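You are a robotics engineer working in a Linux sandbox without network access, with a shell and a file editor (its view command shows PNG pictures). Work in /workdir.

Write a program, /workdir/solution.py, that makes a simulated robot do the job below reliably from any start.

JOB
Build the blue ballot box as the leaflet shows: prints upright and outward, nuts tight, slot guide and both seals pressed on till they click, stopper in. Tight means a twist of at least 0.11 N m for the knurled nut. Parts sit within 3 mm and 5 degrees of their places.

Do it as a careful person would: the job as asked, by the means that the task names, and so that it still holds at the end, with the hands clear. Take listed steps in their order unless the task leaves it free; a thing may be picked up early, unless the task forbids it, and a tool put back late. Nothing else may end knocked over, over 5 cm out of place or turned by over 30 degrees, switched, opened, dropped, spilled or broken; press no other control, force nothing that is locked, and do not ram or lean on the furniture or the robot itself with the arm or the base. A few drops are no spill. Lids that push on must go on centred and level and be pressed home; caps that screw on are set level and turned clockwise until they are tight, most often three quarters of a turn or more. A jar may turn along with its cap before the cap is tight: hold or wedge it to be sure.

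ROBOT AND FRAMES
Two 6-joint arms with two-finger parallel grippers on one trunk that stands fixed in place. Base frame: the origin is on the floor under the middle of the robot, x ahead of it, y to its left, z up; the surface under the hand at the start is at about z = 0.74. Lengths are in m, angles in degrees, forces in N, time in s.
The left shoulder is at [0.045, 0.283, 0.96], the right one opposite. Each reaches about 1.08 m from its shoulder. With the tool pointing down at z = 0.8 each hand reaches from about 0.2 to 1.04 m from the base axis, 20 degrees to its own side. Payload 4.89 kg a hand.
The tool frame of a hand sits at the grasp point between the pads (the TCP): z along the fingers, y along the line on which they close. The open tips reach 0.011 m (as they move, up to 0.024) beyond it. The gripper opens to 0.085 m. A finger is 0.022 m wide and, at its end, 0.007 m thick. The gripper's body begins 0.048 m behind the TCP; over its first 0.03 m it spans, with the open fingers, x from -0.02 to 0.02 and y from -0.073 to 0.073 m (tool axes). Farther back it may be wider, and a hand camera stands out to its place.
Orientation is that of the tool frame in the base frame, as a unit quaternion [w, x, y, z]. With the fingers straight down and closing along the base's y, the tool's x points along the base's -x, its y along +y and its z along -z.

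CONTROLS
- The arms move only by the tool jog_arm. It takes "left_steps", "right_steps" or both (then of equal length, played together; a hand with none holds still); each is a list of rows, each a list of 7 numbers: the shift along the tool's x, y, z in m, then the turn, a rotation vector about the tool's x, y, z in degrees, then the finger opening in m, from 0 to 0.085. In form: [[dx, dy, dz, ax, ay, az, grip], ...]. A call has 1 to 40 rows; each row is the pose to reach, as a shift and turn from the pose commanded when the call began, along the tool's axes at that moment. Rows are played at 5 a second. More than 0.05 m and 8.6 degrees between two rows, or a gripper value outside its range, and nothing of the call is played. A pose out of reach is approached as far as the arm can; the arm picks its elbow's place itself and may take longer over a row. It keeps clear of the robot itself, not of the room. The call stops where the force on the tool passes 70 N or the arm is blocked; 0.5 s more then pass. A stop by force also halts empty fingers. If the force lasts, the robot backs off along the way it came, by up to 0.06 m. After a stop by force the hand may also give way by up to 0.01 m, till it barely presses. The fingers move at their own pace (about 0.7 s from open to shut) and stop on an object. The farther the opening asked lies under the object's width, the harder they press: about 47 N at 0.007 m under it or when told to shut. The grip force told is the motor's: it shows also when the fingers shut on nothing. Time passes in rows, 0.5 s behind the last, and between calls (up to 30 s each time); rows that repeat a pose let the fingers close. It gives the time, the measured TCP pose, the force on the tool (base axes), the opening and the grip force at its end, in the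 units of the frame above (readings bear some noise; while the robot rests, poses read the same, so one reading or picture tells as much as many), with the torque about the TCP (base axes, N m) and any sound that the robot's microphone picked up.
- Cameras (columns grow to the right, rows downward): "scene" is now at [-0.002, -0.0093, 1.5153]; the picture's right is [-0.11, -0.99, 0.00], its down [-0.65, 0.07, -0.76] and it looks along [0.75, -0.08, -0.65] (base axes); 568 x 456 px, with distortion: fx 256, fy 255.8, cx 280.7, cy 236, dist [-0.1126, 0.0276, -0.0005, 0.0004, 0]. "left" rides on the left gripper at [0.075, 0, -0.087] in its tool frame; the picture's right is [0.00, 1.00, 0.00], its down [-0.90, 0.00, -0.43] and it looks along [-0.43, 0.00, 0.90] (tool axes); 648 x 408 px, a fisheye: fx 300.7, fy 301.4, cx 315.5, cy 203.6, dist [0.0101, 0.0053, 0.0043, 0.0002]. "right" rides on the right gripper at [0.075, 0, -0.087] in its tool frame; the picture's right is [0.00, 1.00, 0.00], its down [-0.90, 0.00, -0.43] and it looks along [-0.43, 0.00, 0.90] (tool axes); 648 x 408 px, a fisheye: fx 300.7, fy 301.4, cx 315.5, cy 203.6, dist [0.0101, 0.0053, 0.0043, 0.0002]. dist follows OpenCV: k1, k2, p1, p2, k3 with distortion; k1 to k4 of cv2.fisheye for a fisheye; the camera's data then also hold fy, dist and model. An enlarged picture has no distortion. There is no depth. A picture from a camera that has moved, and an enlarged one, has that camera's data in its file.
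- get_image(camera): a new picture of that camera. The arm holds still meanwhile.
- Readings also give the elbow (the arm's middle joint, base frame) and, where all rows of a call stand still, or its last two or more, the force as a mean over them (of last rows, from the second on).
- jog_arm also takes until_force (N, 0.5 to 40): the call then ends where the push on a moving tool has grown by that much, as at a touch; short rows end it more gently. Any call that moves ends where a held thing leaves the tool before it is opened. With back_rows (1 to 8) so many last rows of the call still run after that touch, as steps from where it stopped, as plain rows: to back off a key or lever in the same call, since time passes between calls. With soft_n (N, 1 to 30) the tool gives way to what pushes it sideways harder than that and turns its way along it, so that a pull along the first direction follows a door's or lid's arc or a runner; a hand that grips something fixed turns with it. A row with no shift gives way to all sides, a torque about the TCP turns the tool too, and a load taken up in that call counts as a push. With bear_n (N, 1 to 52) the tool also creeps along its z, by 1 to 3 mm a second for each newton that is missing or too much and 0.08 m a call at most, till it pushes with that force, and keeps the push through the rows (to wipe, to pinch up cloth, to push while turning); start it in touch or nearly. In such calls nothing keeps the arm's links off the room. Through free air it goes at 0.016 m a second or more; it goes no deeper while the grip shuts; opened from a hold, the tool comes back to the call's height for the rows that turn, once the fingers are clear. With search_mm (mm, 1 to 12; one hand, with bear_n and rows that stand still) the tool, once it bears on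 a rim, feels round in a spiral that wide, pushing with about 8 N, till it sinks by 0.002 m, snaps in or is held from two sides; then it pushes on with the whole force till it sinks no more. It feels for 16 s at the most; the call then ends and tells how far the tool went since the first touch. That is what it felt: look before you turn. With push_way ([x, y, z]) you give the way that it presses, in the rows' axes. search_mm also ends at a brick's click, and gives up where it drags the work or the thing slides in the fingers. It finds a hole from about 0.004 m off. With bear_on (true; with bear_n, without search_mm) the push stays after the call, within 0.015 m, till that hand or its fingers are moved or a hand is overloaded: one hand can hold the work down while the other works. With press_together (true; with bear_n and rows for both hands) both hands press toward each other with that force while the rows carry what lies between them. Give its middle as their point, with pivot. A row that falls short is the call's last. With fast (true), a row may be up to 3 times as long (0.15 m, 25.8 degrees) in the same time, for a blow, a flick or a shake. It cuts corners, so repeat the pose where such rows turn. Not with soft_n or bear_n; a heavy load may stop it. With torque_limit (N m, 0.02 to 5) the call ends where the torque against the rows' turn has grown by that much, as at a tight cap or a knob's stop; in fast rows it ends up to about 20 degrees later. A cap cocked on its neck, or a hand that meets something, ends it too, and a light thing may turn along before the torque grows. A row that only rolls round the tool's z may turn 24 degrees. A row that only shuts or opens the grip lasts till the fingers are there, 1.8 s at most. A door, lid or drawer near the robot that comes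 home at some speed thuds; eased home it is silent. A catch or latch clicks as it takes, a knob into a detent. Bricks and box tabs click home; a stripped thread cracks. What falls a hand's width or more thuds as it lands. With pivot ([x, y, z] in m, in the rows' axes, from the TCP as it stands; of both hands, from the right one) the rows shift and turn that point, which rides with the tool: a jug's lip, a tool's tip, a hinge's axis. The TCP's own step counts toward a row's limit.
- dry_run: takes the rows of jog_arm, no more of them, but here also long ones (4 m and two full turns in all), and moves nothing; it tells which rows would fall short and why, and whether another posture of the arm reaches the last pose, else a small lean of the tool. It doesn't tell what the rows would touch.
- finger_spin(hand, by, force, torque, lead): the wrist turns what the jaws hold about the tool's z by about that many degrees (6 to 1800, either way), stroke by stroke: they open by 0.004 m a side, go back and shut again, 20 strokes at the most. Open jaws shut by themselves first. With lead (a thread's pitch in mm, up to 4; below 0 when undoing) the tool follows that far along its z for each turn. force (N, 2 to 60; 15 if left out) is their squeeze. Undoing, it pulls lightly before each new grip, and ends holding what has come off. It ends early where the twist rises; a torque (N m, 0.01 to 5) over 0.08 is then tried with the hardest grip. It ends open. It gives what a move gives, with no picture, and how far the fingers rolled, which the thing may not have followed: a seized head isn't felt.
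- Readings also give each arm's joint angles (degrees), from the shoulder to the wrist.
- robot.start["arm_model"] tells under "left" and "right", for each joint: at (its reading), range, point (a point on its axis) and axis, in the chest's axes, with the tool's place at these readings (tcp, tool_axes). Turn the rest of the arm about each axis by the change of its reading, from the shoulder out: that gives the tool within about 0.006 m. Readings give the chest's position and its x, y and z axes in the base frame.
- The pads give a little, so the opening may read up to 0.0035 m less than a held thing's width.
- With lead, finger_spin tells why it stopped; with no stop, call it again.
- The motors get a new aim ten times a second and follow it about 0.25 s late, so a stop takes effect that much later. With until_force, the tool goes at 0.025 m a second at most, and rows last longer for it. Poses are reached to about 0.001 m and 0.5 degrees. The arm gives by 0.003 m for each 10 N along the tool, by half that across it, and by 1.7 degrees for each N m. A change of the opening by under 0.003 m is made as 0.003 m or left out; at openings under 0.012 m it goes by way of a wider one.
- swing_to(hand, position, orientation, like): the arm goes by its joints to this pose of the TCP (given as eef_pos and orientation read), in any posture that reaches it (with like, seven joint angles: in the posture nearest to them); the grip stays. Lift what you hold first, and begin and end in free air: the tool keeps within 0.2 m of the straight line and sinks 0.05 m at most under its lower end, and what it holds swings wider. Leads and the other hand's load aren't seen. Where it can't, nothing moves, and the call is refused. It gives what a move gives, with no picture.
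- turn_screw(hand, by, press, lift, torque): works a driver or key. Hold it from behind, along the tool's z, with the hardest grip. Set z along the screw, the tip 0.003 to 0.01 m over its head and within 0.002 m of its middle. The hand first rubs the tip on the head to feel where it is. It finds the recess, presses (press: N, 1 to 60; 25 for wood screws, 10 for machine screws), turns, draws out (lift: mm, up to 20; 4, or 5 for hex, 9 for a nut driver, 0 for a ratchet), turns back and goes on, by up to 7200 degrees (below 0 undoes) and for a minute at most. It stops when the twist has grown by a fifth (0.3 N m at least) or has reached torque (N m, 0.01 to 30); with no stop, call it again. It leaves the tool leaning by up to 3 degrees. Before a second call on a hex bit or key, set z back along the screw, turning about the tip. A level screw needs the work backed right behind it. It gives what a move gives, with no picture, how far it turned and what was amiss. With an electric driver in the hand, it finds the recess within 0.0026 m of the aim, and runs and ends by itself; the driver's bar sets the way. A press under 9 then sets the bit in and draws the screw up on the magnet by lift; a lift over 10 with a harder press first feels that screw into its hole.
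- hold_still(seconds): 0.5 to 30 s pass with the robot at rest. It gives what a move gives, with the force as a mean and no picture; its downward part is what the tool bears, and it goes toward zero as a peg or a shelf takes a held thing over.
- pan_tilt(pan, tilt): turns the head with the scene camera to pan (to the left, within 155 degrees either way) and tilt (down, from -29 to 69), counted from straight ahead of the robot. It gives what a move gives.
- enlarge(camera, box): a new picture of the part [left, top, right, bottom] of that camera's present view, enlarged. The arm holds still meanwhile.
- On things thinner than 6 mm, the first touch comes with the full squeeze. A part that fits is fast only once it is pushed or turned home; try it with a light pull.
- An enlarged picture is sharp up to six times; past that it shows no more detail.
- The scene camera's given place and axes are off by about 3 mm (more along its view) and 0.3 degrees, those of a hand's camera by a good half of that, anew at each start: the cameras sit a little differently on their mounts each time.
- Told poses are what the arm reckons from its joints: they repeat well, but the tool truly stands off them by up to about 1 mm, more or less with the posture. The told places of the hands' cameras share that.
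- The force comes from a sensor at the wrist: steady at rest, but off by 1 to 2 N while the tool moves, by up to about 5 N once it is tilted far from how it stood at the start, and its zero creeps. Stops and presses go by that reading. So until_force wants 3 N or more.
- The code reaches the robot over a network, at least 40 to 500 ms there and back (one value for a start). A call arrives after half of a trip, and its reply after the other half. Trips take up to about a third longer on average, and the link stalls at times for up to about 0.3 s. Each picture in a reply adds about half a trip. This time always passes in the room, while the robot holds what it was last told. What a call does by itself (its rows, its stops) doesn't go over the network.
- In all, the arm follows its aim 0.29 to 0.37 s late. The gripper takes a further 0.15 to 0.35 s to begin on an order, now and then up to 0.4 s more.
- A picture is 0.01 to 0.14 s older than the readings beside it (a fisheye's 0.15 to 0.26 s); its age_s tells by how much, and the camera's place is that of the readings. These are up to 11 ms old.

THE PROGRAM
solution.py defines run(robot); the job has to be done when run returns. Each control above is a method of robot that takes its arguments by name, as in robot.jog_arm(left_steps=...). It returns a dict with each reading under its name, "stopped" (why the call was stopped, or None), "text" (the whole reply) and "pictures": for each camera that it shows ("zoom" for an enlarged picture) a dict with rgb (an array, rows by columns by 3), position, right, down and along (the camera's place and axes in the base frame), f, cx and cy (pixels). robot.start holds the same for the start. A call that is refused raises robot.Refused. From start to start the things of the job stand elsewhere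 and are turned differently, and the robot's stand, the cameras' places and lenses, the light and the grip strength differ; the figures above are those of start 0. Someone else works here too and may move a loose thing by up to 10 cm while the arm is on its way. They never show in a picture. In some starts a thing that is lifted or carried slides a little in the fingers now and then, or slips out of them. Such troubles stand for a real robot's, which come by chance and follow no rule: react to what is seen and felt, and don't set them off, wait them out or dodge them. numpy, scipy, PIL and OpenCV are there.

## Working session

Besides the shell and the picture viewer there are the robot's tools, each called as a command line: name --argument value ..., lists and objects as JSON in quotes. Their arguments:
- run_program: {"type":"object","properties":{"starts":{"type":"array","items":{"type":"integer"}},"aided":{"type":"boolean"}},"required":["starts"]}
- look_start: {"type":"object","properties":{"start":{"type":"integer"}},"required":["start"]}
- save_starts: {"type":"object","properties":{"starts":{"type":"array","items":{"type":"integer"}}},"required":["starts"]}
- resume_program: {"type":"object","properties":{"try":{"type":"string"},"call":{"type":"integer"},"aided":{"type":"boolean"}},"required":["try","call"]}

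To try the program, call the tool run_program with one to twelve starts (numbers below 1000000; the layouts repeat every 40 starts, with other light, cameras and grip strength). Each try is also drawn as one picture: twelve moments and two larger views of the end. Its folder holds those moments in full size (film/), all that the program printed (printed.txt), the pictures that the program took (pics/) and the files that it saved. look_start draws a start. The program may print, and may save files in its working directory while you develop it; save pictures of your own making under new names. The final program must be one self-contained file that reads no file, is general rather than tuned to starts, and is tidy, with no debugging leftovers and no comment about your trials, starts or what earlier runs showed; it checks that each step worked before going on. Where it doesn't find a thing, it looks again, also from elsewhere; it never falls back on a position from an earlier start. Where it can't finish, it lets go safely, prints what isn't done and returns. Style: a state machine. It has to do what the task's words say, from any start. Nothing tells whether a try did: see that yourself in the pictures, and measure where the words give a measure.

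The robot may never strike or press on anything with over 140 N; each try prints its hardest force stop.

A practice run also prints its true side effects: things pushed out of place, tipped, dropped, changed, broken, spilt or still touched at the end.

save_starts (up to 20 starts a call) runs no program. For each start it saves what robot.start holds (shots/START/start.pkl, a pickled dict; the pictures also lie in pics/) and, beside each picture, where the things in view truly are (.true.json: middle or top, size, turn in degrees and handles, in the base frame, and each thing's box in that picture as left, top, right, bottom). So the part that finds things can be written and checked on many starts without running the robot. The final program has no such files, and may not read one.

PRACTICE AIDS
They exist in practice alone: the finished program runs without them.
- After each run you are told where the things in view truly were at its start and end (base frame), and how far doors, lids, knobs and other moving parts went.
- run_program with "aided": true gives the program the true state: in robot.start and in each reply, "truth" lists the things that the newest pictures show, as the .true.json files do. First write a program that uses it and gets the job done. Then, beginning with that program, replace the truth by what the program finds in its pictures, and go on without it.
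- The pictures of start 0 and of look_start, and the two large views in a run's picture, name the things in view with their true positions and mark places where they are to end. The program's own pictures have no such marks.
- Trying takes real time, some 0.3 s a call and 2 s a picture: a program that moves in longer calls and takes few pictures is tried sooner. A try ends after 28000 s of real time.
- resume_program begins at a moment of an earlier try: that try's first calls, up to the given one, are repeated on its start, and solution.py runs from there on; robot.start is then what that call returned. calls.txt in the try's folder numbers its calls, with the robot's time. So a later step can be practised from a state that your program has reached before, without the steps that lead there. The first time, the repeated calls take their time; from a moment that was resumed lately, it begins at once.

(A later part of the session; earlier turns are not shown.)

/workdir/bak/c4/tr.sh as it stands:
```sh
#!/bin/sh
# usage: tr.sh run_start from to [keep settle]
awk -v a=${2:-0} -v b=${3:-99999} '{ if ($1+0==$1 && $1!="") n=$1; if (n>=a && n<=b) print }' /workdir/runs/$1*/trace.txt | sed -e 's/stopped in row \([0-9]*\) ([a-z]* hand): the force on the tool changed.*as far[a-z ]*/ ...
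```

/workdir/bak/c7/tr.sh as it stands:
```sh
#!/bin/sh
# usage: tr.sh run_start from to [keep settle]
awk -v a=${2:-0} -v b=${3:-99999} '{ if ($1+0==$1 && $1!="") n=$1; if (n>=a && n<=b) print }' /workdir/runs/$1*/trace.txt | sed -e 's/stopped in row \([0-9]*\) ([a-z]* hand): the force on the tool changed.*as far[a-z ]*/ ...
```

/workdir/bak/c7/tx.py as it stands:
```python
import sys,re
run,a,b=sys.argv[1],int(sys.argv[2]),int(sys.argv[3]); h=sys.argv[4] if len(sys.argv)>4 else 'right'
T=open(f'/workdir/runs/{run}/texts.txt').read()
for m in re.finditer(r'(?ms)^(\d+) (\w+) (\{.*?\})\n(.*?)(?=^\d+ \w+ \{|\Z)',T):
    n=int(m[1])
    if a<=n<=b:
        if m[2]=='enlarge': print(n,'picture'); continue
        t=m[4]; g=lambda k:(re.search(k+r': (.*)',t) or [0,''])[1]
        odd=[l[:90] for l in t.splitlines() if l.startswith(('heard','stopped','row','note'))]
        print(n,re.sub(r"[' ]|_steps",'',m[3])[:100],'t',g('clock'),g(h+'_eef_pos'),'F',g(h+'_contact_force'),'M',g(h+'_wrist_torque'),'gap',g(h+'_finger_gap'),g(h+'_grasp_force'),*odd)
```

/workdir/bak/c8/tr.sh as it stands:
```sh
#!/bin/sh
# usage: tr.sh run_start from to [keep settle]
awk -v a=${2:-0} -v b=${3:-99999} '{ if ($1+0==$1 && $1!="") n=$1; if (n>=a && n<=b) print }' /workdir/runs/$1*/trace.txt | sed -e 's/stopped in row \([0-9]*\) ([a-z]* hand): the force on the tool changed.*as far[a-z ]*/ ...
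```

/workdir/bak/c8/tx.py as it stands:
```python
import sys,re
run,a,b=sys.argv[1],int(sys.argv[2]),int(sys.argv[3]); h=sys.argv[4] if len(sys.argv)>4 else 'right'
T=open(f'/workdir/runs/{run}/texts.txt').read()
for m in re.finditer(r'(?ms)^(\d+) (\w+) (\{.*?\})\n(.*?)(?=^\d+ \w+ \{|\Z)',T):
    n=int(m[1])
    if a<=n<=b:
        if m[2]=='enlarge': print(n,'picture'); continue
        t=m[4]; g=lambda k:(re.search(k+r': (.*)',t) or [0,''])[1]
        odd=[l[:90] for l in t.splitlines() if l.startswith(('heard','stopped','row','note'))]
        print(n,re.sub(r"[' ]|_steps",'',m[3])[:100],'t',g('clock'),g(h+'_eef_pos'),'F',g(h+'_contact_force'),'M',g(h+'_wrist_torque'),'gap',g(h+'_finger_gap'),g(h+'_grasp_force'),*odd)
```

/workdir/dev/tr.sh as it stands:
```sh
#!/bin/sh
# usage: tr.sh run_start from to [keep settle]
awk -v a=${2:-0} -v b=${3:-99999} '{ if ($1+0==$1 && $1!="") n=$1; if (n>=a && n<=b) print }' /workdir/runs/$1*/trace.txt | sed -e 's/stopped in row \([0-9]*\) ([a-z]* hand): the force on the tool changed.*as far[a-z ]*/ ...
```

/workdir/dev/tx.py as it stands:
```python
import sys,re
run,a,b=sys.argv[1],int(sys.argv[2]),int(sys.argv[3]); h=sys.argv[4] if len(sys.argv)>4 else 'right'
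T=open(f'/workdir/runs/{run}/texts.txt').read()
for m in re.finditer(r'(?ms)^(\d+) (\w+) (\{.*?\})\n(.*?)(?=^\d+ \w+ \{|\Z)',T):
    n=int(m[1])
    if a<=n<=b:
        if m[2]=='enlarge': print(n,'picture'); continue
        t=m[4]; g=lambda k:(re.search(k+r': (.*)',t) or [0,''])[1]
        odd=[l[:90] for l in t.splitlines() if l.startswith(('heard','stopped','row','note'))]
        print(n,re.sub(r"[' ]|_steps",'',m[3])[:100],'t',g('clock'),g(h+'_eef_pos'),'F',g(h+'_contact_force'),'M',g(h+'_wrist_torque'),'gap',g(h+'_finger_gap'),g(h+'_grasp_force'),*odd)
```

```bash
cd /workdir; dev/tr.sh 027_start116 384 440; dev/tr.sh 027_start116 535 614 xxx | cut -c1-150
```

```text
 384 1082.6 ! right heard: thud [1. -1.1 -0.7] z 0.9345 gap 0.0314
 384 1082.6 DROPPED nut row 4 of 12 0.6913 -0.1990 0.9050 yaw 0.02 lean 0.17
 385 1084.6 TROUBLE the nut has left the fingers | check_load < _dropping_travel < go < align < fit < fit_next < step
 385 1084.6 == RECOVER wall 2250 cpu 211
 387 1088.6 find_again nut
 387 1088.6 hunt nut [0.6913 -0.199 ]
 389 1090.8 fallen nut ['v102'] hints 2 0.33 0.6271 0.0145 0.7461 yaw -94.50 lean 59.00 cpu 15.2
 389 1090.8 inspect nut 0.6271 0.0145 0.7461 yaw -94.50 lean 59.00
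 396 1123.2 fallen nut ['v103', 'v104', 'v105'] hints 1 0.37 0.6171 0.0149 0.7491 yaw -171.17 lean 90.00 cpu 5.1
 396 1123.2 inspect -> 0.6171 0.0149 0.7491 yaw -171.17 lean 90.00
 396 1123.2 hunt -> 0.6171 0.0149 0.7491 yaw -171.17 lean 90.00
 396 1123.2 == NUTS wall 2301 cpu 231
 397 1132.8 put_aside nut 0.6171 0.0149 0.7491 yaw -171.17 lean 90.00
 397 1132.8 take right nut at 0.6171 0.0149 0.7491 yaw -171.17 lean 90.00 tilt 0
 399 1140.9 see v106 nut [0.68, 0.68] [-1. 0.1 -0.2] [0. -0.2 0.1]
 401 1148.4 take -> gap 0.0182
 402 1150.4 set_down 0.6480 0.1131 0.7538 yaw 98.83 lean 90.00
 405 1156.6 see v107 other [0.76, 0.76] [-0.1 -0.5 -0.1] [0.5 0.1 0.1]
 409 1167.2 inspect nut 0.6480 0.1131 0.7538 yaw 98.83 lean 90.00
 416 1185.7 fallen nut ['v108', 'v109', 'v110'] hints 1 0.52 0.6472 0.1133 0.7493 yaw -80.75 lean 91.06 cpu 4.4
 416 1185.7 inspect -> 0.6472 0.1133 0.7493 yaw -80.75 lean 91.06
 417 1194.4 put_aside nut 0.6472 0.1133 0.7493 yaw -80.75 lean 91.06
 417 1194.4 take right nut at 0.6472 0.1133 0.7493 yaw -80.75 lean 91.06 tilt 30
 421 1204.3 see v111 nut [0.83, 0.83] [-0.1 -1.2 -0.6] [0.6 0.1 -0.2]
 423 1212.0 take -> gap 0.0182
 424 1214.0 set_down 0.6469 0.1600 0.7400 yaw -35.75 lean 0.00
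 427 1222.3 see v112 other [0.87] [-0.2 -0.3 0.6] [-0.3 -0.5 -0. ]
 429 1228.0 ! right row 10 (right hand): touch [2.5 -2.8 0.8] z 0.7617 gap 0.0182
 431 1232.0 inspect nut 0.6469 0.1600 0.7400 yaw -35.75 lean 0.00
 439 1252.5 fallen nut ['v113', 'v114', 'v115'] hints 1 0.61 0.6479 0.1605 0.7404 yaw -0.00 lean 0.02 cpu 4.0
 439 1252.5 inspect -> 0.6479 0.1605 0.7404 yaw -0.00 lean 0.02
 440 1260.5 take right nut at 0.6469 0.0400 0.7400 yaw 45.00 lean 0.00 tilt 0
 536 1555.9 ! right stopped: the twist at the wrist rose to the torque asked for [1. 0.1 -0.4] z 0.8921 gap 0.0294
 538 1559.9 screw_down -> 0.8457 -0.0185 0.8633 yaw 2.26 lean 0.00
 538 1559.9 == NUTS wall 2933 cpu 289
 538 1559.9 == SEALS wall 2933 cpu 289
 538 1559.9 take right seal at 0.6644 -0.5059 0.7395 yaw 89.96 lean 0.01 tilt 0
 541 1566.4 see v142 seal [] [-0.4 -0.4 0.4] [-0. -0.1 -0. ]
 543 1573.0 take -> gap 0.0157
 546 1580.1 see v143 top [0.77, 0.77] [0. -0.5 -0.4] [0.1 -0. 0.1]
 547 1580.1 see v144 other [0.91] [-0.2 -0.7 0.2] [0. -0.1 -0. ]
 548 1580.1 see v145 other [0.88] [-0.2 -0.3 0. ] [0. -0. 0.]
 553 1591.6 settle -> [0.7 0.3 -0.4] [-0.2 0.1 0. ]
 554 1594.5 ! right row 10 (right hand): touch [0.2 0. 0.3] z 0.9190 gap 0.0157
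 556 1597.5 settle -> [-0.1 -0.2 0.1] [0.2 0. 0.1]
 557 1600.4 ! right row 10 (right hand): touch [1.6 -0.3 -0.2] z 0.9198 gap 0.0157
 560 1604.8 settle -> [0.3 -0.3 0.4] [-0.2 0.1 0. ]
 561 1607.7 ! right row 10 (right hand): touch [0.6 0.7 0.3] z 0.9192 gap 0.0157
 564 1612.1 settle -> [-0. -0.3 -0.1] [-0.2 0.1 0. ]
 565 1615.0 ! right row 10 (right hand): touch [1.5 0.5 -0.2] z 0.9187 gap 0.0157
 567 1618.0 settle -> [0.1 -0.1 0.8] [0.2 -0.1 0.1]
 568 1620.9 ! right row 10 (right hand): touch [1.3 -0.5 0.1] z 0.9199 gap 0.0157
 570 1623.9 settle -> [0.2 0.4 -0.4] [-0.2 0.1 0. ]
 571 1626.6 ! right row 9 (right hand): touch [1.4 0. 0.8] z 0.9201 gap 0.0157
 574 1631.0 settle -> [0.2 0.1 -0.2] [0.2 0. 0. ]
 575 1633.8 ! right row 10 (right hand): touch [0.4 0.1 0.3] z 0.9200 gap 0.0157
 577 1636.8 settle -> [0.1 -0.3 -0. ] [-0.3 -0.4 0. ]
 578 1639.5 ! right row 10 (right hand): touch [1. -0.4 0.3] z 0.9200 gap 0.0157
 581 1643.9 settle -> [-0.1 0.1 0.1] [0.2 -0.1 0. ]
 582 1647.0 ! right row 10 (right hand): touch [1.4 0.8 -0.4] z 0.9189 gap 0.0157
 583 1648.6 TROUBLE the seal doesn't find its opening | insert < fit < fit_next < step
 583 1648.6 == RECOVER wall 3058 cpu 293
 584 1651.6 set_down 0.7263 0.0400 0.7400 yaw 137.36 lean 0.00
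 586 1659.8 TROUBLE the right hand was held up on its way | arrive < travel < _dropping_travel < go < set_down < put_away < recover < step
 586 1659.8 == RECOVER wall 3083 cpu 296
 588 1665.4 == SEALS wall 3100 cpu 296
 590 1667.2 see v146 top [0.59, 0.75] [6.4 -13.2 -0.4] [0.1 -0. 4.8]
 590 1667.2 TROUBLE the top has been moved | update < align < fit < fit_next < step
 590 1667.2 == RECOVER wall 3104 cpu 298
 591 1671.7 == SEALS wall 3109 cpu 298
 593 1673.5 see v147 top [0.77, 0.76] [0.3 -0.1 -0.5] [0.1 -0. -0. ]
 594 1673.5 see v148 other [0.96] [0. 0.9 -0.3] [0.1 0. -0.1]
 595 1673.5 see v149 other [0.86] [0. -0.6 0. ] [0. 0. 0.]
 597 1680.7 settle -> [-0.2 0.2 -0.4] [0.1 0.3 -0.1]
 599 1686.1 insert -> [0.3 0.4 -0.4] [0. 0.1 -0.1] f [0.6 0.6 4.5]
 602 1690.1 see v150 seal [] [-0. 0.3 -0.6] [0.1 -0.1 0. ]
 602 1690.1 press_home []
 605 1698.5 ! right row 14 (right hand): touch [1.3 0.5 1. ] z 0.9237 gap 0.0
 606 1701.5 ! right heard: snap [-3.8 -2.2 24.8] z 0.9222 gap 0.0
 608 1704.9 press_home -> ['heard: snap']
 608 1704.9 == SEALS wall 3166 cpu 301
 608 1704.9 take right seal at 0.8521 -0.5404 0.7401 yaw 90.03 lean 0.00 tilt 0
 610 1710.0 see v151 seal [] [-0. 0.1 -0. ] [0. -0.1 0. ]
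 612 1716.8 take -> gap 0.0160
 614 1721.7 ! right heard: thud [0.4 0.3 -0.3] z 0.8820 gap 0.0285
 614 1721.7 DROPPED seal row 4 of 13 0.8603 -0.3390 0.8544 yaw 94.40 lean 0.10
```

```bash
cd /workdir; python3 dev/tx.py 027_start116 544 602 | cut -c1-230; sed -n '/^46 /,/^48 /p' runs/027_start143/texts.txt
```

```text
544 {right:(5,[-0.0,0.0,-0.025,0.0,0.0,0.0,0.0])} t 1575.0 [0.6657, -0.5074, 0.7937] F [1.0, 0.2, -0.2] M [0.01, 0.16, -0.03] gap 0.0157 46.9
545 {right:(20,[0.1958,0.4468,-0.1505,-0.1185,0.1264,-47.4339,0.0])} t 1580.1 [0.7184, -0.0216, 0.9435] F [0.2, -0.4, -0.4] M [0.05, 0.06, 0.0] gap 0.0157 46.0
546 picture
547 picture
548 picture
549 {right:(5,[0.0001,-0.0002,0.0192,-0.0175,0.0945,-0.0794,0.0])} t 1586.0 [0.7182, -0.0222, 0.9247] F [0.9, 0.1, 0.3] M [0.01, 0.16, 0.02] gap 0.0157 46.7
550 {right:(2,[0.0001,0.0005,0.0003,0.0,0.0,0.0,0.0])} t 1587.4 [0.7184, -0.0224, 0.9237] F [1.1, 0.4, 0.4] M [-0.05, 0.19, 0.01] gap 0.0157 47.1
551 {right:(2,[0.0002,0.0006,-0.0004,0.0,0.0,0.0,0.0])} t 1588.8 [0.7173, -0.0214, 0.9247] F [0.9, 0.3, 0.5] M [-0.03, 0.15, 0.01] gap 0.0157 46.4
552 {right:(2,[-0.0004,-0.0003,0.0003,0.0,0.0,0.0,0.0])} t 1590.2 [0.7173, -0.0214, 0.9246] F [0.7, 0.3, 0.5] M [-0.02, 0.13, 0.01] gap 0.0157 46.6
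553 {right:(2,[-0.0004,-0.0003,0.0002,0.0,0.0,0.0,0.0])} t 1591.6 [0.7186, -0.0213, 0.9239] F [0.7, 0.7, 0.0] M [-0.09, 0.13, 0.02] gap 0.0157 47.4
554 {right:(10,[-0.0,-0.0,0.008,0.0,0.0,0.0,0.0]),until_force:4} t 1594.5 [0.7184, -0.0215, 0.919] F [0.2, 0.0, 0.3] M [-0.06, 0.1, 0.02] gap 0.0157 47.3 stopped in row 10 (right hand): the force on the tool changed by as much as 
555 {right:(3,[0.0,-0.0,-0.004,0.0,0.0,0.0,0.0])} t 1596.1 [0.7186, -0.0215, 0.9231] F [0.6, 0.1, -0.9] M [0.01, 0.08, -0.02] gap 0.0157 46.8
556 {right:(2,[0.0012,0.001,-0.0013,-0.2114,-0.1541,0.1319,0.0])} t 1597.5 [0.7169, -0.0212, 0.9244] F [1.0, -0.1, -0.7] M [0.04, 0.16, -0.02] gap 0.0157 46.6
557 {right:(10,[-0.0,-0.0,0.008,0.0,0.0,0.0,0.0]),until_force:4} t 1600.4 [0.7173, -0.0215, 0.9198] F [1.6, -0.3, -0.2] M [-0.02, 0.12, 0.01] gap 0.0157 47.0 stopped in row 10 (right hand): the force on the tool changed by as much
558 {right:(3,[-0.0,0.0,-0.004,0.0,0.0,0.0,0.0])} t 1602.0 [0.7173, -0.0216, 0.9239] F [0.3, 0.6, -0.3] M [-0.07, 0.08, -0.01] gap 0.0157 46.2
559 {right:(2,[-0.0011,-0.0014,-0.0005,0.3202,0.1595,0.1327,0.0])} t 1603.4 [0.718, -0.0216, 0.924] F [0.7, 0.7, -0.2] M [-0.09, 0.14, -0.01] gap 0.0157 47.2
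560 {right:(2,[-0.0004,-0.0007,-0.0002,0.0,0.0,0.0,0.0])} t 1604.8 [0.7191, -0.0227, 0.9247] F [0.3, 0.8, -0.6] M [-0.1, 0.08, -0.03] gap 0.0157 46.7
561 {right:(10,[-0.0,-0.0,0.008,0.0,0.0,0.0,0.0]),until_force:4} t 1607.7 [0.719, -0.0229, 0.9192] F [0.6, 0.7, 0.3] M [-0.06, 0.14, 0.0] gap 0.0157 46.5 stopped in row 10 (right hand): the force on the tool changed by as much as 
562 {right:(3,[0.0,0.0,-0.004,0.0,0.0,0.0,0.0])} t 1609.3 [0.719, -0.0226, 0.9232] F [0.9, 0.4, -0.4] M [-0.03, 0.15, 0.0] gap 0.0157 46.8
563 {right:(2,[0.0019,0.0008,-0.0011,-0.098,-0.1366,0.0188,0.0])} t 1610.7 [0.7171, -0.022, 0.9244] F [0.6, 0.3, -0.3] M [-0.01, 0.11, -0.01] gap 0.0157 46.5
564 {right:(2,[0.0002,-0.0004,0.0001,0.0,0.0,0.0,0.0])} t 1612.1 [0.717, -0.0229, 0.9242] F [0.5, 0.1, -0.3] M [0.01, 0.07, -0.02] gap 0.0157 46.7
565 {right:(10,[-0.0,-0.0,0.008,0.0,0.0,0.0,0.0]),until_force:4} t 1615.0 [0.7174, -0.0227, 0.9187] F [1.5, 0.5, -0.2] M [0.01, 0.08, 0.02] gap 0.0157 46.6 stopped in row 10 (right hand): the force on the tool changed by as much a
566 {right:(3,[0.0,0.0,-0.004,0.0,0.0,0.0,0.0])} t 1616.6 [0.7175, -0.0228, 0.9233] F [0.9, 0.5, -0.6] M [-0.05, 0.15, 0.0] gap 0.0157 46.7
567 {right:(2,[-0.0019,0.0014,-0.0016,-0.098,-0.1366,0.0188,0.0])} t 1618.0 [0.7188, -0.021, 0.9251] F [1.0, 0.5, -0.7] M [-0.06, 0.17, -0.01] gap 0.0157 46.7
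568 {right:(10,[-0.0,-0.0,0.008,0.0,0.0,0.0,0.0]),until_force:4} t 1620.9 [0.7186, -0.021, 0.9199] F [1.3, -0.5, 0.1] M [0.04, 0.23, 0.01] gap 0.0157 46.5 stopped in row 10 (right hand): the force on the tool changed by as much as
569 {right:(3,[-0.0,0.0,-0.004,0.0,0.0,0.0,0.0])} t 1622.5 [0.7187, -0.0208, 0.9239] F [0.8, 0.1, -0.1] M [-0.01, 0.15, 0.01] gap 0.0157 46.9
570 {right:(2,[0.0026,-0.0001,-0.0004,0.207,0.1422,0.0193,0.0])} t 1623.9 [0.7163, -0.0213, 0.9239] F [1.2, -0.2, 0.0] M [0.07, 0.21, -0.01] gap 0.0157 46.5
571 {right:(10,[-0.0,-0.0,0.008,0.0,0.0,0.0,0.0]),until_force:4} t 1626.6 [0.7164, -0.0215, 0.9201] F [1.4, 0.0, 0.8] M [-0.04, 0.16, 0.0] gap 0.0157 47.0 stopped in row 9 (right hand): the force on the tool changed by as much as 
572 {right:(3,[0.0,-0.0,-0.004,0.0,0.0,0.0,0.0])} t 1628.2 [0.7155, -0.0215, 0.924] F [0.8, -0.3, -0.3] M [0.06, 0.14, 0.01] gap 0.0157 46.5
573 {right:(2,[-0.0031,-0.0011,-0.0002,-0.2113,-0.154,0.0187,0.0])} t 1629.6 [0.7188, -0.0221, 0.9243] F [0.5, 0.3, -0.2] M [-0.03, 0.12, 0.0] gap 0.0157 46.8
574 {right:(2,[-0.0007,0.0001,-0.0,0.0,0.0,0.0,0.0])} t 1631.0 [0.7198, -0.0216, 0.9241] F [-0.4, -0.3, 0.0] M [0.04, -0.02, 0.0] gap 0.0157 47.0
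575 {right:(10,[-0.0,-0.0,0.008,0.0,0.0,0.0,0.0]),until_force:4} t 1633.8 [0.7198, -0.0216, 0.92] F [0.4, 0.1, 0.3] M [0.0, 0.18, -0.02] gap 0.0157 47.1 stopped in row 10 (right hand): the force on the tool changed by as much as w
576 {right:(3,[0.0,0.0,-0.004,0.0,0.0,0.0,0.0])} t 1635.4 [0.7198, -0.0217, 0.9243] F [0.4, 0.6, -0.5] M [-0.07, 0.08, -0.02] gap 0.0157 46.7
577 {right:(2,[0.0014,0.0021,-0.0003,0.2245,0.0289,0.0192,0.0])} t 1636.8 [0.7178, -0.0201, 0.9243] F [0.9, -0.1, -0.5] M [0.02, 0.15, 0.01] gap 0.0157 46.8
578 {right:(10,[-0.0,-0.0,0.008,0.0,0.0,0.0,0.0]),until_force:4} t 1639.5 [0.718, -0.0208, 0.92] F [1.0, -0.4, 0.3] M [-0.01, 0.14, 0.01] gap 0.0157 46.8 stopped in row 10 (right hand): the force on the tool changed by as much as 
579 {right:(3,[-0.0,-0.0,-0.004,0.0,0.0,0.0,0.0])} t 1641.1 [0.7183, -0.0206, 0.9242] F [0.9, 0.4, -0.3] M [-0.02, 0.13, -0.01] gap 0.0157 46.9
580 {right:(2,[0.0009,-0.0025,-0.0003,-0.3943,0.2818,0.019,0.0])} t 1642.5 [0.7179, -0.0226, 0.9243] F [0.8, 0.4, -0.6] M [-0.03, 0.16, -0.02] gap 0.0157 46.6
581 {right:(2,[0.0003,-0.0007,-0.0,0.0,0.0,0.0,0.0])} t 1643.9 [0.7177, -0.0235, 0.9244] F [0.5, 0.3, -0.1] M [-0.01, 0.11, -0.01] gap 0.0157 46.9
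582 {right:(10,[-0.0,-0.0,0.008,0.0,0.0,0.0,0.0]),until_force:4} t 1647.0 [0.7179, -0.0232, 0.9189] F [1.4, 0.8, -0.4] M [0.0, 0.12, -0.01] gap 0.0157 47.3 stopped in row 10 (right hand): the force on the tool changed by as much a
583 {right:(3,[-0.0,0.0,-0.004,0.0,0.0,0.0,0.0])} t 1648.6 [0.7178, -0.0232, 0.9232] F [0.5, 0.1, -0.4] M [0.0, 0.1, -0.03] gap 0.0157 46.6
584 {right:(10,[-0.0001,0.0005,-0.0768,0.0,0.0,0.0,0.0])} t 1651.6 [0.7179, -0.0233, 0.9997] F [0.6, -0.2, -1.0] M [0.05, 0.11, 0.0] gap 0.0157 46.9
585 {right:(10,[-0.0296,0.0571,0.2062,0.207,0.1423,0.0004,0.0])} t 1658.4 [0.7288, 0.0474, 0.8082] F [-1.0, 16.7, 26.0] M [-2.31, -0.12, 0.0] gap 0.0157 47.1
586 {right:(2,[0.0018,-0.0048,0.0146,-3.826,-0.0148,0.2235,0.0])} t 1659.8 [0.7286, 0.0477, 0.8085] F [1.3, 34.5, 47.9] M [-4.47, -0.08, 0.19] gap 0.0157 46.8
587 {right:(16,[0.0002,0.0003,-0.13,0.0,0.0,0.0,0.0])} t 1664.0 [0.7306, 0.0276, 0.9085] F [0.5, 0.3, -0.4] M [0.0, 0.09, -0.02] gap 0.0157 47.0
588 {right:(2,[-0.0022,0.0147,-0.0144,3.7262,-0.1271,-0.5807,0.0])} t 1665.4 [0.7292, 0.0419, 0.9244] F [0.6, 0.5, -0.5] M [-0.06, 0.09, 0.0] gap 0.0157 46.9
589 {right:(4,[0.0291,-0.0566,-0.0195,-0.0,-0.0,0.0189,0.0])} t 1667.2 [0.7188, -0.0214, 0.9441] F [0.9, 1.1, -0.5] M [-0.14, 0.17, -0.03] gap 0.0157 46.6
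590 picture
591 {right:(8,[0.0001,0.0001,-0.0559,0.0,0.0,0.0,0.0])} t 1671.7 [0.7188, -0.0216, 0.9998] F [1.0, 0.4, -0.6] M [-0.05, 0.18, -0.01] gap 0.0157 46.3
592 {right:(4,[0.0063,-0.018,0.0559,0.0075,0.011,-4.7625,0.0])} t 1673.5 [0.7178, -0.0406, 0.9441] F [0.8, 1.5, 0.3] M [-0.2, 0.15, 0.01] gap 0.0157 47.0
593 picture
594 picture
595 picture
596 {right:(5,[0.0003,-0.0016,0.0187,0.0717,0.0085,-0.0782,0.0])} t 1679.3 [0.7185, -0.042, 0.9253] F [0.7, 0.1, 0.0] M [0.01, 0.12, 0.02] gap 0.0157 47.0
597 {right:(2,[0.0005,0.0002,0.0005,0.0,0.0,0.0,0.0])} t 1680.7 [0.7176, -0.0418, 0.9242] F [0.7, 0.5, 0.2] M [-0.05, 0.12, 0.01] gap 0.0157 46.4
598 {right:(10,[-0.0,-0.0,0.008,0.0,0.0,0.0,0.0]),until_force:4} t 1683.7 [0.7172, -0.0417, 0.9168] F [0.7, -0.1, 0.1] M [0.02, 0.12, 0.01] gap 0.0157 46.8
599 {right:(7,[-0.0,-0.0,0.007,0.0,0.0,0.0,0.0]),until_force:6} t 1686.1 [0.718, -0.0416, 0.912] F [0.6, 0.6, 4.5] M [-0.09, 0.17, 0.02] gap 0.0157 47.1
600 {right:(2,[0.0,0.0,0.0,0.0,0.0,0.0,0.0237])} t 1687.9 [0.7178, -0.0416, 0.9097] F [0.8, 0.8, 0.3] M [-0.07, 0.12, 0.02] gap 0.0243 0.0
601 {right:(6,[-0.0,-0.0,-0.07,0.0,0.0,0.0,0.0237])} t 1690.1 [0.7178, -0.0427, 0.9797] F [1.1, 0.8, -0.4] M [-0.1, 0.21, 0.0] gap 0.0243 0.1
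602 picture
46 jog_arm {'right_steps': (18, [-0.0128, -0.3595, -0.1092, 0.3787, 0.1092, 23.7294, 0.0])}
clock: 115.7
left_eef_pos: [0.4494, 0.4995, 1.0498]
left_orientation: [0.001, 0.0, 1.0, 0.002]
left_contact_force: [0.1, -0.5, -0.1]
left_mean force: [0.08, -0.25, 0.03]
left_wrist_torque: [0.05, 0.0, -0.01]
left_finger_gap: 0.0853
left_grasp_force: 0.1
left_joint angles: [-31.1, -15.0, 0.0, 116.6, 101.8, 90.1, -31.2]
left_elbow: [-0.0301, 0.3568, 1.3711]
right_eef_pos: [0.8351, -0.2201, 1.0223]
right_orientation: [0.003, 0.04, 0.999, -0.002]
right_contact_force: [-1.8, 1.1, 17.8]
right_mean force: [-1.52, 1.11, 16.69]
right_wrist_torque: [-0.08, 0.28, 0.02]
right_finger_gap: 0.0216
right_grasp_force: 37.6
right_joint angles: [4.9, 44.3, 0.0, 45.8, 90.3, 90.3, 9.5]
right_elbow: [0.3549, -0.388, 1.2641]
right joints allow a turn about the tool's z of: [160.0, -180.0]
chest position: [-0.0003, 0.0001, 0.9601]
chest axes: [[1.0, 0.0, 0.0005], [0.0, 1.0, -0.0001], [-0.0005, 0.0001, 1.0]]
head pan, tilt: [-8.3, 43.2]

47 jog_arm {'right_steps': (2, [-0.001, 0.0008, 0.0099, 0.0939, 0.4033, 0.0173, 0.0])}
clock: 116.9
left_eef_pos: [0.4488, 0.4997, 1.0501]
left_orientation: [0.001, 0.0, 1.0, 0.002]
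left_contact_force: [0.1, -0.2, 0.0]
left_wrist_torque: [0.01, 0.01, -0.01]
left_finger_gap: 0.0853
left_grasp_force: 0.1
left_joint angles: [-31.1, -15.0, 0.0, 116.6, 101.8, 90.1, -31.2]
left_elbow: [-0.0301, 0.3568, 1.3711]
right_eef_pos: [0.8353, -0.2199, 1.0221]
right_orientation: [-0.001, 0.041, 0.999, -0.003]
right_contact_force: [-3.1, 0.1, 34.9]
right_wrist_torque: [-0.18, 0.42, 0.0]
right_finger_gap: 0.0216
right_grasp_force: 37.6
right_joint angles: [4.9, 44.8, 0.0, 44.9, 89.4, 90.3, 9.6]
right_elbow: [0.3581, -0.3869, 1.2619]
right joints allow a turn about the tool's z of: [160.0, -180.0]
chest position: [-0.0009, 0.0001, 0.96]
chest axes: [[1.0, 0.0, 0.001], [0.0, 1.0, -0.0002], [-0.001, 0.0002, 1.0]]
head pan, tilt: [-8.3, 43.2]

48 jog_arm {'right_steps': (5, [0.0, 0.0, 0.0, 0.0, 0.0, 0.0, 0.0])}
```

```bash
cd /workdir; python3 dev/lv.py 027_start116:143 027_start116:144 027_start116:145 027_start116:147 027_start116:148 027_start116:149
```

```text
(no output)
```

View /tmp/m.png

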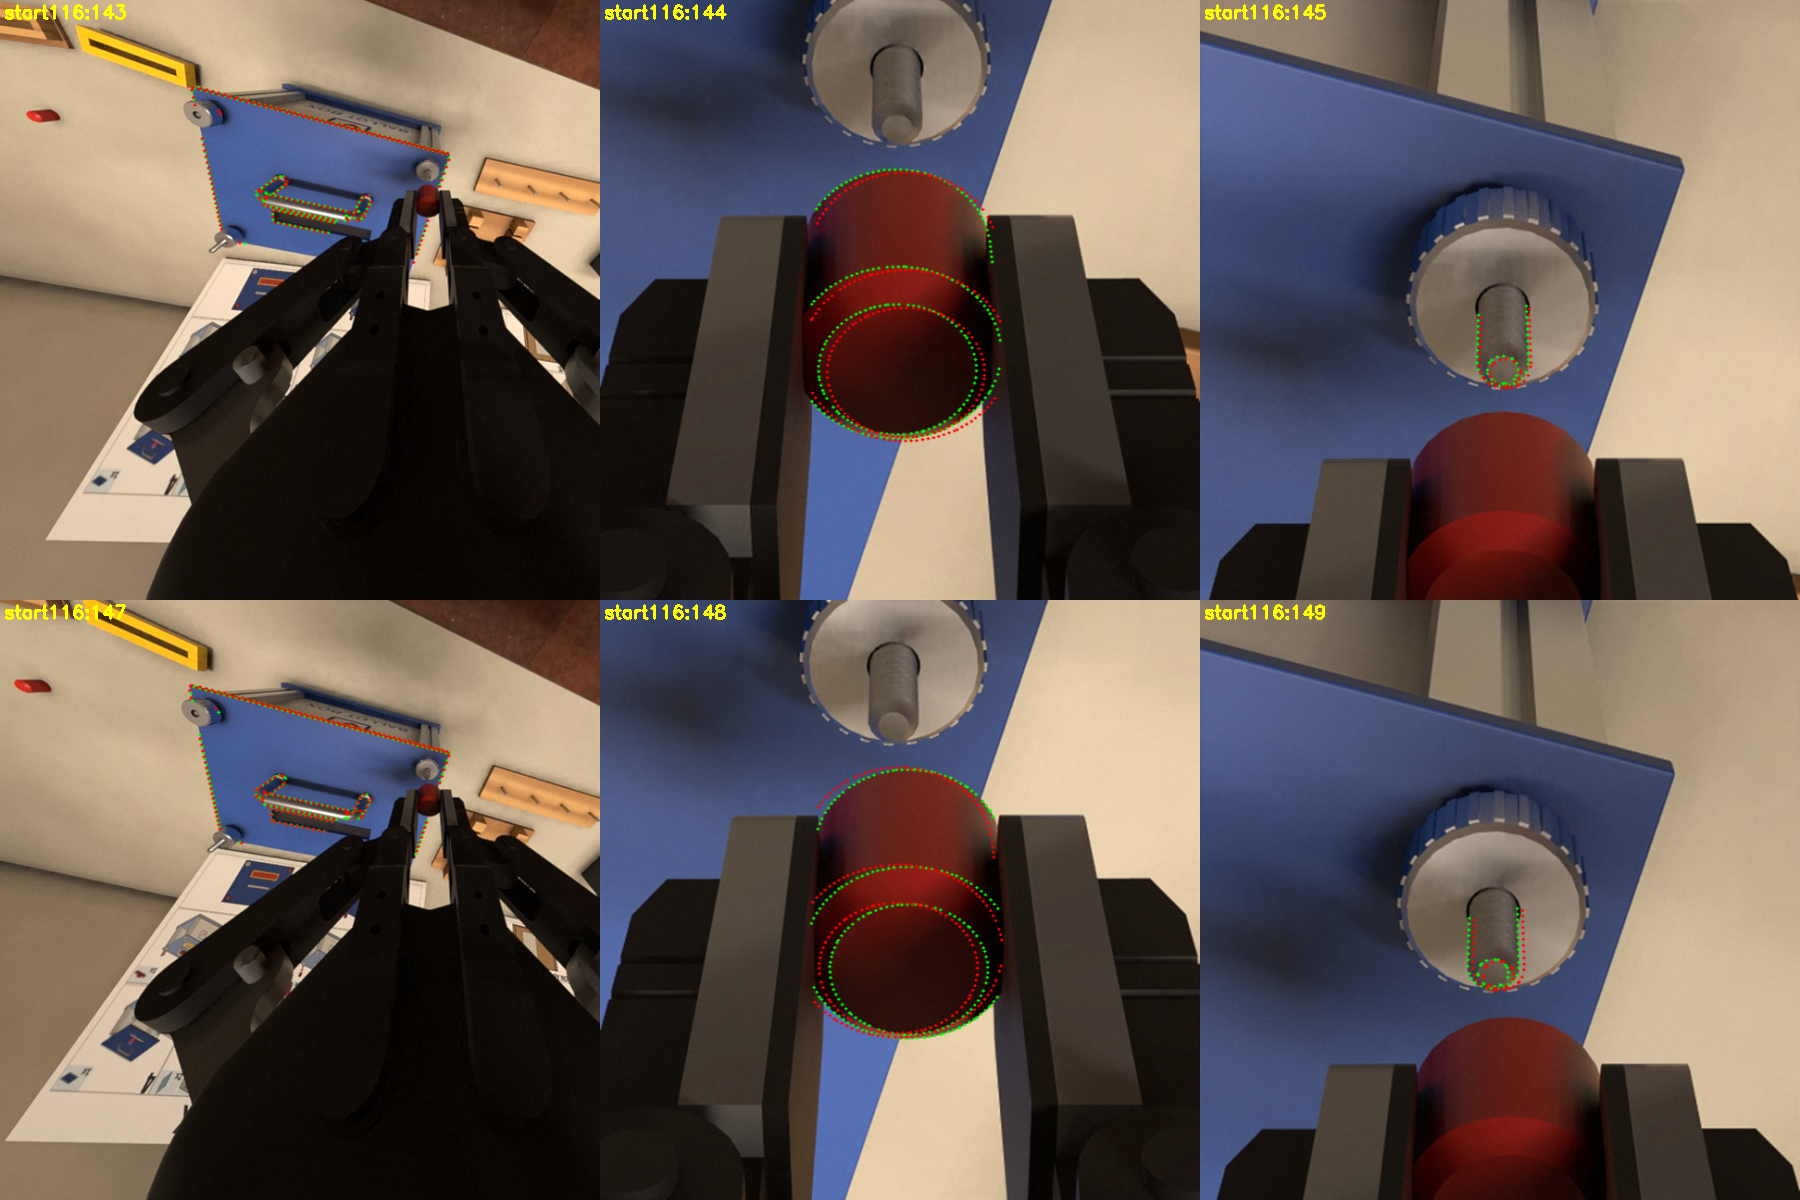

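```bash
cd /workdir; dev/tr.sh 027_start142 440 484 xxx | cut -c1-120 | grep -v settle; cat dev/shifts.py | head -30; for d in runs/02[2-7]_start*; do awk -v d=$(basename $d) '/DROPPED/{skip=1} /TROUBLE the .* has left/{ if(!skip) print d, $1, $5, $11,$13,$15,$17,$19,$21,$23; skip=0}' $d/trace.txt; done
```

```text
 441 1354.7 screw_down -> 0.8470 -0.0334 0.8645 yaw -6.89 lean 0.00
 441 1354.7 == NUTS wall 2710 cpu 242
 441 1354.7 == SEALS wall 2710 cpu 242
 441 1354.7 take right seal at 0.6481 -0.1635 0.7400 yaw 90.01 lean 0.01 tilt 20
 443 1359.7 see v121 seal [0.92] [-0.1 -0.2 0.8] [0. -0.1 0. ]
 445 1367.4 take -> gap 0.0155
 448 1373.2 see v122 top [0.81, 0.81] [0.4 -0.5 0.3] [-0. -0. -0.1]
 449 1373.2 see v123 other [0.91] [-0.5 0. 0.1] [0.1 -0.1 0. ]
 450 1373.2 see v124 other [0.87] [0.4 0. 0.1] [0. 0. -0.]
 452 1382.6 ! right row 8 (right hand): touch [-0.4 -0.3 1. ] z 0.9214 gap 0.0155
 455 1388.8 ! right row 9 (right hand): touch [0.5 -0.9 1.9] z 0.9220 gap 0.0155
 462 1400.8 ! right row 8 (right hand): touch [-0.9 0.3 2. ] z 0.9224 gap 0.0155
 466 1408.6 ! right row 10 (right hand): touch [0.1 -0.1 1.2] z 0.9211 gap 0.0155
 469 1414.7 ! right row 9 (right hand): touch [-1.2 -0.6 2.3] z 0.9228 gap 0.0155
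 472 1420.8 ! right row 9 (right hand): touch [1.2 -0.7 2. ] z 0.9219 gap 0.0155
 476 1428.3 ! right row 8 (right hand): touch [-0.6 0.1 2.4] z 0.9234 gap 0.0155
 479 1434.0 ! right row 7 (right hand): touch [-0.2 -0.1 2.3] z 0.9236 gap 0.0155
 482 1440.2 ! right row 10 (right hand): touch [0.7 0.4 2.9] z 0.9220 gap 0.0155
 483 1442.0 TROUBLE the seal doesn't find its opening | insert < fit < fit_next < step
 483 1442.0 == RECOVER wall 2837 cpu 246
 484 1445.2 set_down 0.6463 0.0000 0.7400 yaw 128.33 lean 0.00
import sys,re,glob,numpy as np
for d in sorted(sum([glob.glob(f'/workdir/runs/{r}_start*') for r in sys.argv[1:]],[])):
    out=[];cur=None;n=0
    for l in open(d+'/trace.txt'):
        m=re.search(r'([\d.]+) +take (left|right) (\w+)',l)
        if m: cur=m[3]; n+=1
        m=re.search(r'take -> gap',l)
        if m: t0=float(l.split()[1])
        m=re.search(r'see (v\d+) other \[(.*?)\] \[(.*?)\] \[(.*?)\]',l)
        if m:
            a,b=np.array(m[3].split(),float),np.array(m[4].split(),float)
            if np.linalg.norm(a)>1.9 or np.linalg.norm(b)>1.9: out.append('%d:%s %s %s%s'%(n,cur,m[1],a.tolist(),b.tolist()))
        if 'left the fingers' in l or 'made out' in l: out.append('%d:%s OUT+%.0fs'%(n,cur,float(l.split()[1])-t0))
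        if re.search('has been moved|isn.t where',l): out.append('%d:%s MOVED'%(n,cur))
    print(d.split('/')[-1],'picks',n,'; '.join(dict.fromkeys(out)).replace(', ',','))
023_start40 101 post check_load arrive travel go align fit fit_next
023_start44 511 stopper check_load arrive travel go align fit fit_next
023_start48 152 printed check_load arrive shift pick pass_panel fit fit_next
023_start55 86 post check_load arrive shift pick fit fit_next step
023_start66 191 window check_load arrive shift pick pass_panel fit fit_next
023_start69 106 post check_load sink insert fit fit_next step 
024_start81 204 printed check_load arrive shift pick pass_panel fetch fit
024_start83 113 window check_load arrive shift pick pass_panel fetch fit
024_start92 62 post check_load arrive travel go align fit fit_next
024_start93 458 seal check_load arrive travel go align fit fit_next
024_start96 223 top check_load arrive travel go align fit fit_next
024_start96 236 top check_load arrive shift pick fetch fit fit_next
024_start98 163 window check_load arrive travel go pass_panel fetch fit
026_start104 189 window check_load arrive travel _dropping_travel go align fit
027_start106 110 post check_load arrive travel _dropping_travel go align fit
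027_start122 227 top check_load arrive travel _dropping_travel go align fit
027_start140 86 post check_load arrive travel _dropping_travel go align fit
027_start140 104 post check_load arrive travel _dropping_travel go set_down put_aside
027_start140 303 printed check_load arrive shift lift pick _armed_pick pass_panel
027_start143 49 post check_load arrive travel _dropping_travel go align fit
027_start143 207 window check_load arrive travel _dropping_travel go align fit
027_start144 95 post check_load arrive travel _dropping_travel go align fit
027_start145 215 top check_load arrive travel _dropping_travel go align fit
027_start158 104 post check_load arrive shift lift pick _armed_pick fetch
```

```bash
cd /workdir; python3 dev/shifts.py 022 023 024 026 027 | cut -c1-420; ls runs | sed 's/_.*//' | uniq -c | tail -8
```

```text
022_start36 picks 23 9:printed v56 [-0.3,-6.5,0.6][-0.3,-0.1,-0.3]; 18:stopper MOVED; 20:stopper MOVED; 21:stopper MOVED; 22:stopper MOVED; 23:stopper MOVED
022_start39 picks 0 
022_start7 picks 10 
022_start8 picks 9 6:window v36 [0.3,-1.0,-13.8][0.1,0.1,0.2]; 6:window v40 [-0.1,0.0,-6.1][0.1,0.6,0.0]; 9:top MOVED; 9:top v61 [-0.4,-2.2,-4.6][0.8,1.7,0.3]; 9:top v62 [-0.0,2.0,4.2][-0.7,1.5,-0.3]; 9:top v67 [-1.2,9.1,16.8][0.5,1.0,2.4]; 9:top v70 [-0.3,-1.6,-1.4][-1.0,0.2,-0.7]; 9:top v72 [1.3,-8.0,-16.8][1.6,1.6,-2.6]
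023_start40 picks 6 5:post v26 [-0.4,-0.4,-2.8][0.2,-0.5,-0.1]; 6:post OUT+4s
023_start44 picks 21 4:post v22 [-0.4,-0.5,-3.2][0.2,-0.2,-0.0]; 7:window v37 [-0.9,-0.1,-2.9][-0.0,0.3,0.0]; 20:stopper OUT+3s
023_start47 picks 14 1:guide v13 [-0.1,-0.1,-3.4][0.4,0.2,-0.3]; 13:nut v79 [-1.1,0.0,0.5][0.1,-2.4,0.0]
023_start48 picks 12 1:post v14 [0.0,0.8,-2.0][-0.1,-0.1,-0.1]; 7:printed OUT+2s; 8:printed MOVED; 9:printed MOVED
023_start51 picks 19 7:window v38 [0.6,-1.1,1.5][0.1,-0.2,-0.2]; 19:stopper v132 [-0.1,-0.1,-0.7][-2.8,0.1,0.4]; 19:stopper v133 [-0.0,0.0,1.4][2.6,-0.2,-0.0]; 19:stopper v134 [-0.4,0.1,-1.7][-2.5,0.1,0.0]
023_start55 picks 19 3:post v20 [-0.2,0.3,-3.0][0.1,0.1,0.3]; 5:post OUT+2s; 19:stopper v152 [-0.2,0.7,-7.4][-1.0,-0.0,-0.2]; 19:stopper v155 [-0.1,-1.3,-1.6][1.1,0.6,-0.1]
023_start57 picks 12 4:post v28 [-0.0,0.0,-2.1][0.2,0.4,0.1]; 8:printed v52 [-0.0,-2.9,-0.0][1.8,0.1,-0.4]; 8:printed v56 [0.2,3.8,0.0][-0.1,0.0,0.0]; 8:printed v58 [-0.2,-4.8,0.3][0.2,-0.0,-0.0]; 8:printed v60 [0.2,5.2,-0.0][-0.0,0.0,0.0]
023_start64 picks 2 2:seal OUT+4s; 2:seal OUT+13s; 2:seal OUT+22s; 2:seal OUT+31s; 2:seal OUT+40s; 2:seal OUT+49s
023_start66 picks 17 2:base MOVED; 3:base MOVED; 11:window v45 [0.5,-1.1,-7.3][1.1,0.4,0.0]; 12:window OUT+2s
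023_start69 picks 16 6:post OUT+21s; 10:window v74 [0.1,0.5,-3.9][0.0,-0.0,0.0]; 11:printed v79 [-0.3,-1.1,-0.2][3.1,-0.1,0.2]
023_start78 picks 19 18:stopper v129 [-0.5,0.2,0.7][1.8,1.5,-0.2]; 19:stopper v134 [1.1,-0.2,-2.2][0.7,1.6,0.2]
023_start79 picks 3 
024_start81 picks 20 9:printed v51 [-1.8,0.1,-0.7][0.0,0.0,-0.2]; 10:printed OUT+2s; 11:printed v55 [-0.7,5.4,-0.3][0.0,0.1,0.1]
024_start82 picks 20 7:window v37 [-1.1,1.5,0.5][0.0,0.1,-0.0]; 14:nut v82 [-1.9,0.5,-0.0][-0.0,-0.0,-0.0]; 15:nut v95 [-1.7,1.4,-0.0][-0.0,-0.0,-0.0]
024_start83 picks 21 7:window OUT+2s; 8:window MOVED; 9:window v35 [-1.0,2.3,0.4][-0.0,0.0,0.4]; 10:window v46 [0.1,-2.0,0.1][0.0,0.0,-0.2]; 10:window v46 [-0.3,0.6,-5.2][0.6,0.3,-0.0]; 10:window v48 [0.1,-2.2,0.2][0.0,0.0,-0.2]; 12:printed v58 [-0.4,0.8,-0.3][2.1,0.3,0.0]; 12:printed v62 [1.9,-1.5,0.2][0.0,0.0,-0.2]
024_start85 picks 18 
024_start86 picks 19 10:printed v58 [0.0,-1.7,-1.1][0.1,-0.0,0.0]
024_start89 picks 20 8:window v44 [1.0,2.0,-0.2][0.0,0.1,0.1]
024_start90 picks 19 5:window v33 [1.5,1.5,0.8][-0.0,0.0,-0.0]; 7:window v42 [1.5,1.7,0.5][-0.1,0.0,0.0]; 10:top v60 [-0.4,0.2,-0.6][-2.0,3.4,0.2]; 18:guide v129 [0.2,0.1,-7.1][-0.7,-0.4,0.2]
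024_start92 picks 4 3:post OUT+6s
024_start93 picks 19 6:window v35 [-0.1,0.2,2.0][0.2,0.0,0.0]; 6:window v38 [0.2,-0.7,-2.5][0.3,0.1,0.0]; 16:seal OUT+5s; 17:seal MOVED; 18:seal MOVED; 19:seal MOVED
024_start94 picks 19 8:window v44 [-1.9,-0.1,-0.4][-0.0,0.3,-0.0]; 10:printed v58 [0.1,-1.9,-0.5][-0.1,-0.0,0.0]
024_start96 picks 16 6:window v35 [-1.9,-0.3,-0.9][-0.0,0.0,0.0]; 9:printed v56 [0.4,-2.5,-0.5][0.6,0.1,-0.0]; 10:top OUT+4s; 11:top MOVED; 12:top OUT+2s; 14:nut v71 [1.4,1.6,0.2][-0.0,0.0,-0.0]
024_start98 picks 17 3:base MOVED; 10:window OUT+6s; 11:window MOVED; 12:window MOVED; 13:window MOVED; 14:window MOVED; 15:window MOVED; 16:window MOVED; 17:window MOVED
026_start100 picks 17 2:base MOVED; 3:base MOVED; 9:window v39 [-0.3,-6.5,-0.6][0.1,0.4,0.4]; 9:window v43 [1.8,1.6,-0.7][0.0,0.1,0.2]; 10:window v46 [-1.2,-1.5,-0.3][0.0,0.1,0.4]; 11:printed v57 [2.3,0.4,-0.8][0.0,-0.0,-0.1]; 17:nut OUT+8s
026_start101 picks 26 2:base MOVED; 4:post OUT+7s; 15:nut OUT+7s; 20:seal OUT+8s; 25:stopper OUT+7s
026_start102 picks 12 4:post OUT+6s
026_start103 picks 5 1:post OUT+6s
026_start104 picks 12 3:base MOVED; 6:post OUT+8s; 11:window OUT+26s
026_start105 picks 1 1:post OUT+6s
026_start118 picks 5 5:post OUT+7s
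026_start76 picks 21 9:printed v56 [0.6,2.0,0.3][-0.0,0.0,0.1]; 11:nut OUT+10s; 14:nut v96 [2.9,-0.8,0.2][-0.0,0.0,0.0]; 16:seal OUT+6s; 21:stopper v145 [1.9,-0.2,-0.5][-0.1,6.0,0.2]
027_start106 picks 16 3:post OUT+7s; 4:post v22 [0.1,-0.2,-2.1][-0.4,-0.3,0.0]; 6:post OUT+6s; 11:window v57 [-1.1,-1.7,-1.0][0.0,0.1,-0.4]; 13:printed v71 [-1.7,-1.0,-0.9][0.1,-0.0,-0.3]; 15:top v82 [-0.2,0.6,-0.9][2.7,1.8,0.1]; 16:nut OUT+8s
027_start116 picks 26 2:post OUT+7s; 15:nut OUT+7s; 20:seal MOVED; 21:seal OUT+7s; 25:stopper v171 [0.6,0.9,-3.4][-4.0,3.2,-0.2]
027_start122 picks 13 4:post v24 [-0.5,0.9,-2.0][-0.5,0.2,0.0]; 10:top OUT+4s; 12:nut v70 [-2.0,-0.3,1.5][0.3,-1.4,0.0]; 13:nut OUT+6s
027_start140 picks 12 2:post OUT+7s; 3:post OUT+5s; 4:post OUT+5s; 12:printed OUT+2s
027_start141 picks 3 3:post OUT+7s
027_start142 picks 18 6:window v31 [-1.1,1.2,1.9][0.1,0.0,0.6]; 7:window v38 [-1.3,1.3,1.9][-0.0,0.1,0.8]; 8:printed v45 [-0.4,1.6,1.5][0.1,0.1,0.1]; 8:printed v49 [-0.7,-1.9,0.4][0.0,-0.0,-0.2]; 14:nut OUT+6s; 18:seal OUT+8s
027_start143 picks 10 2:post OUT+11s; 3:post v22 [0.1,-0.2,0.2][0.3,-1.9,0.1]; 4:post OUT+6s; 10:window v57 [0.7,-0.0,-0.0][0.0,1.9,0.1]; 10:window OUT+27s
027_start144 picks 5 4:post OUT+6s; 5:post OUT+4s
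027_start145 picks 21 3:post v23 [-0.1,0.3,-3.9][-0.1,-0.1,0.2]; 9:top OUT+4s; 14:nut OUT+7s; 16:nut v119 [-2.4,0.1,1.3][0.2,-2.5,0.0]; 17:seal OUT+7s; 18:seal v138 [-0.3,-0.0,0.4][-1.0,1.9,-0.0]
027_start158 picks 7 6:post OUT+2s; 7:post OUT+6s
      1 020
      1 021
      4 022
     12 023
     12 024
     12 025
      8 026
     10 027
```

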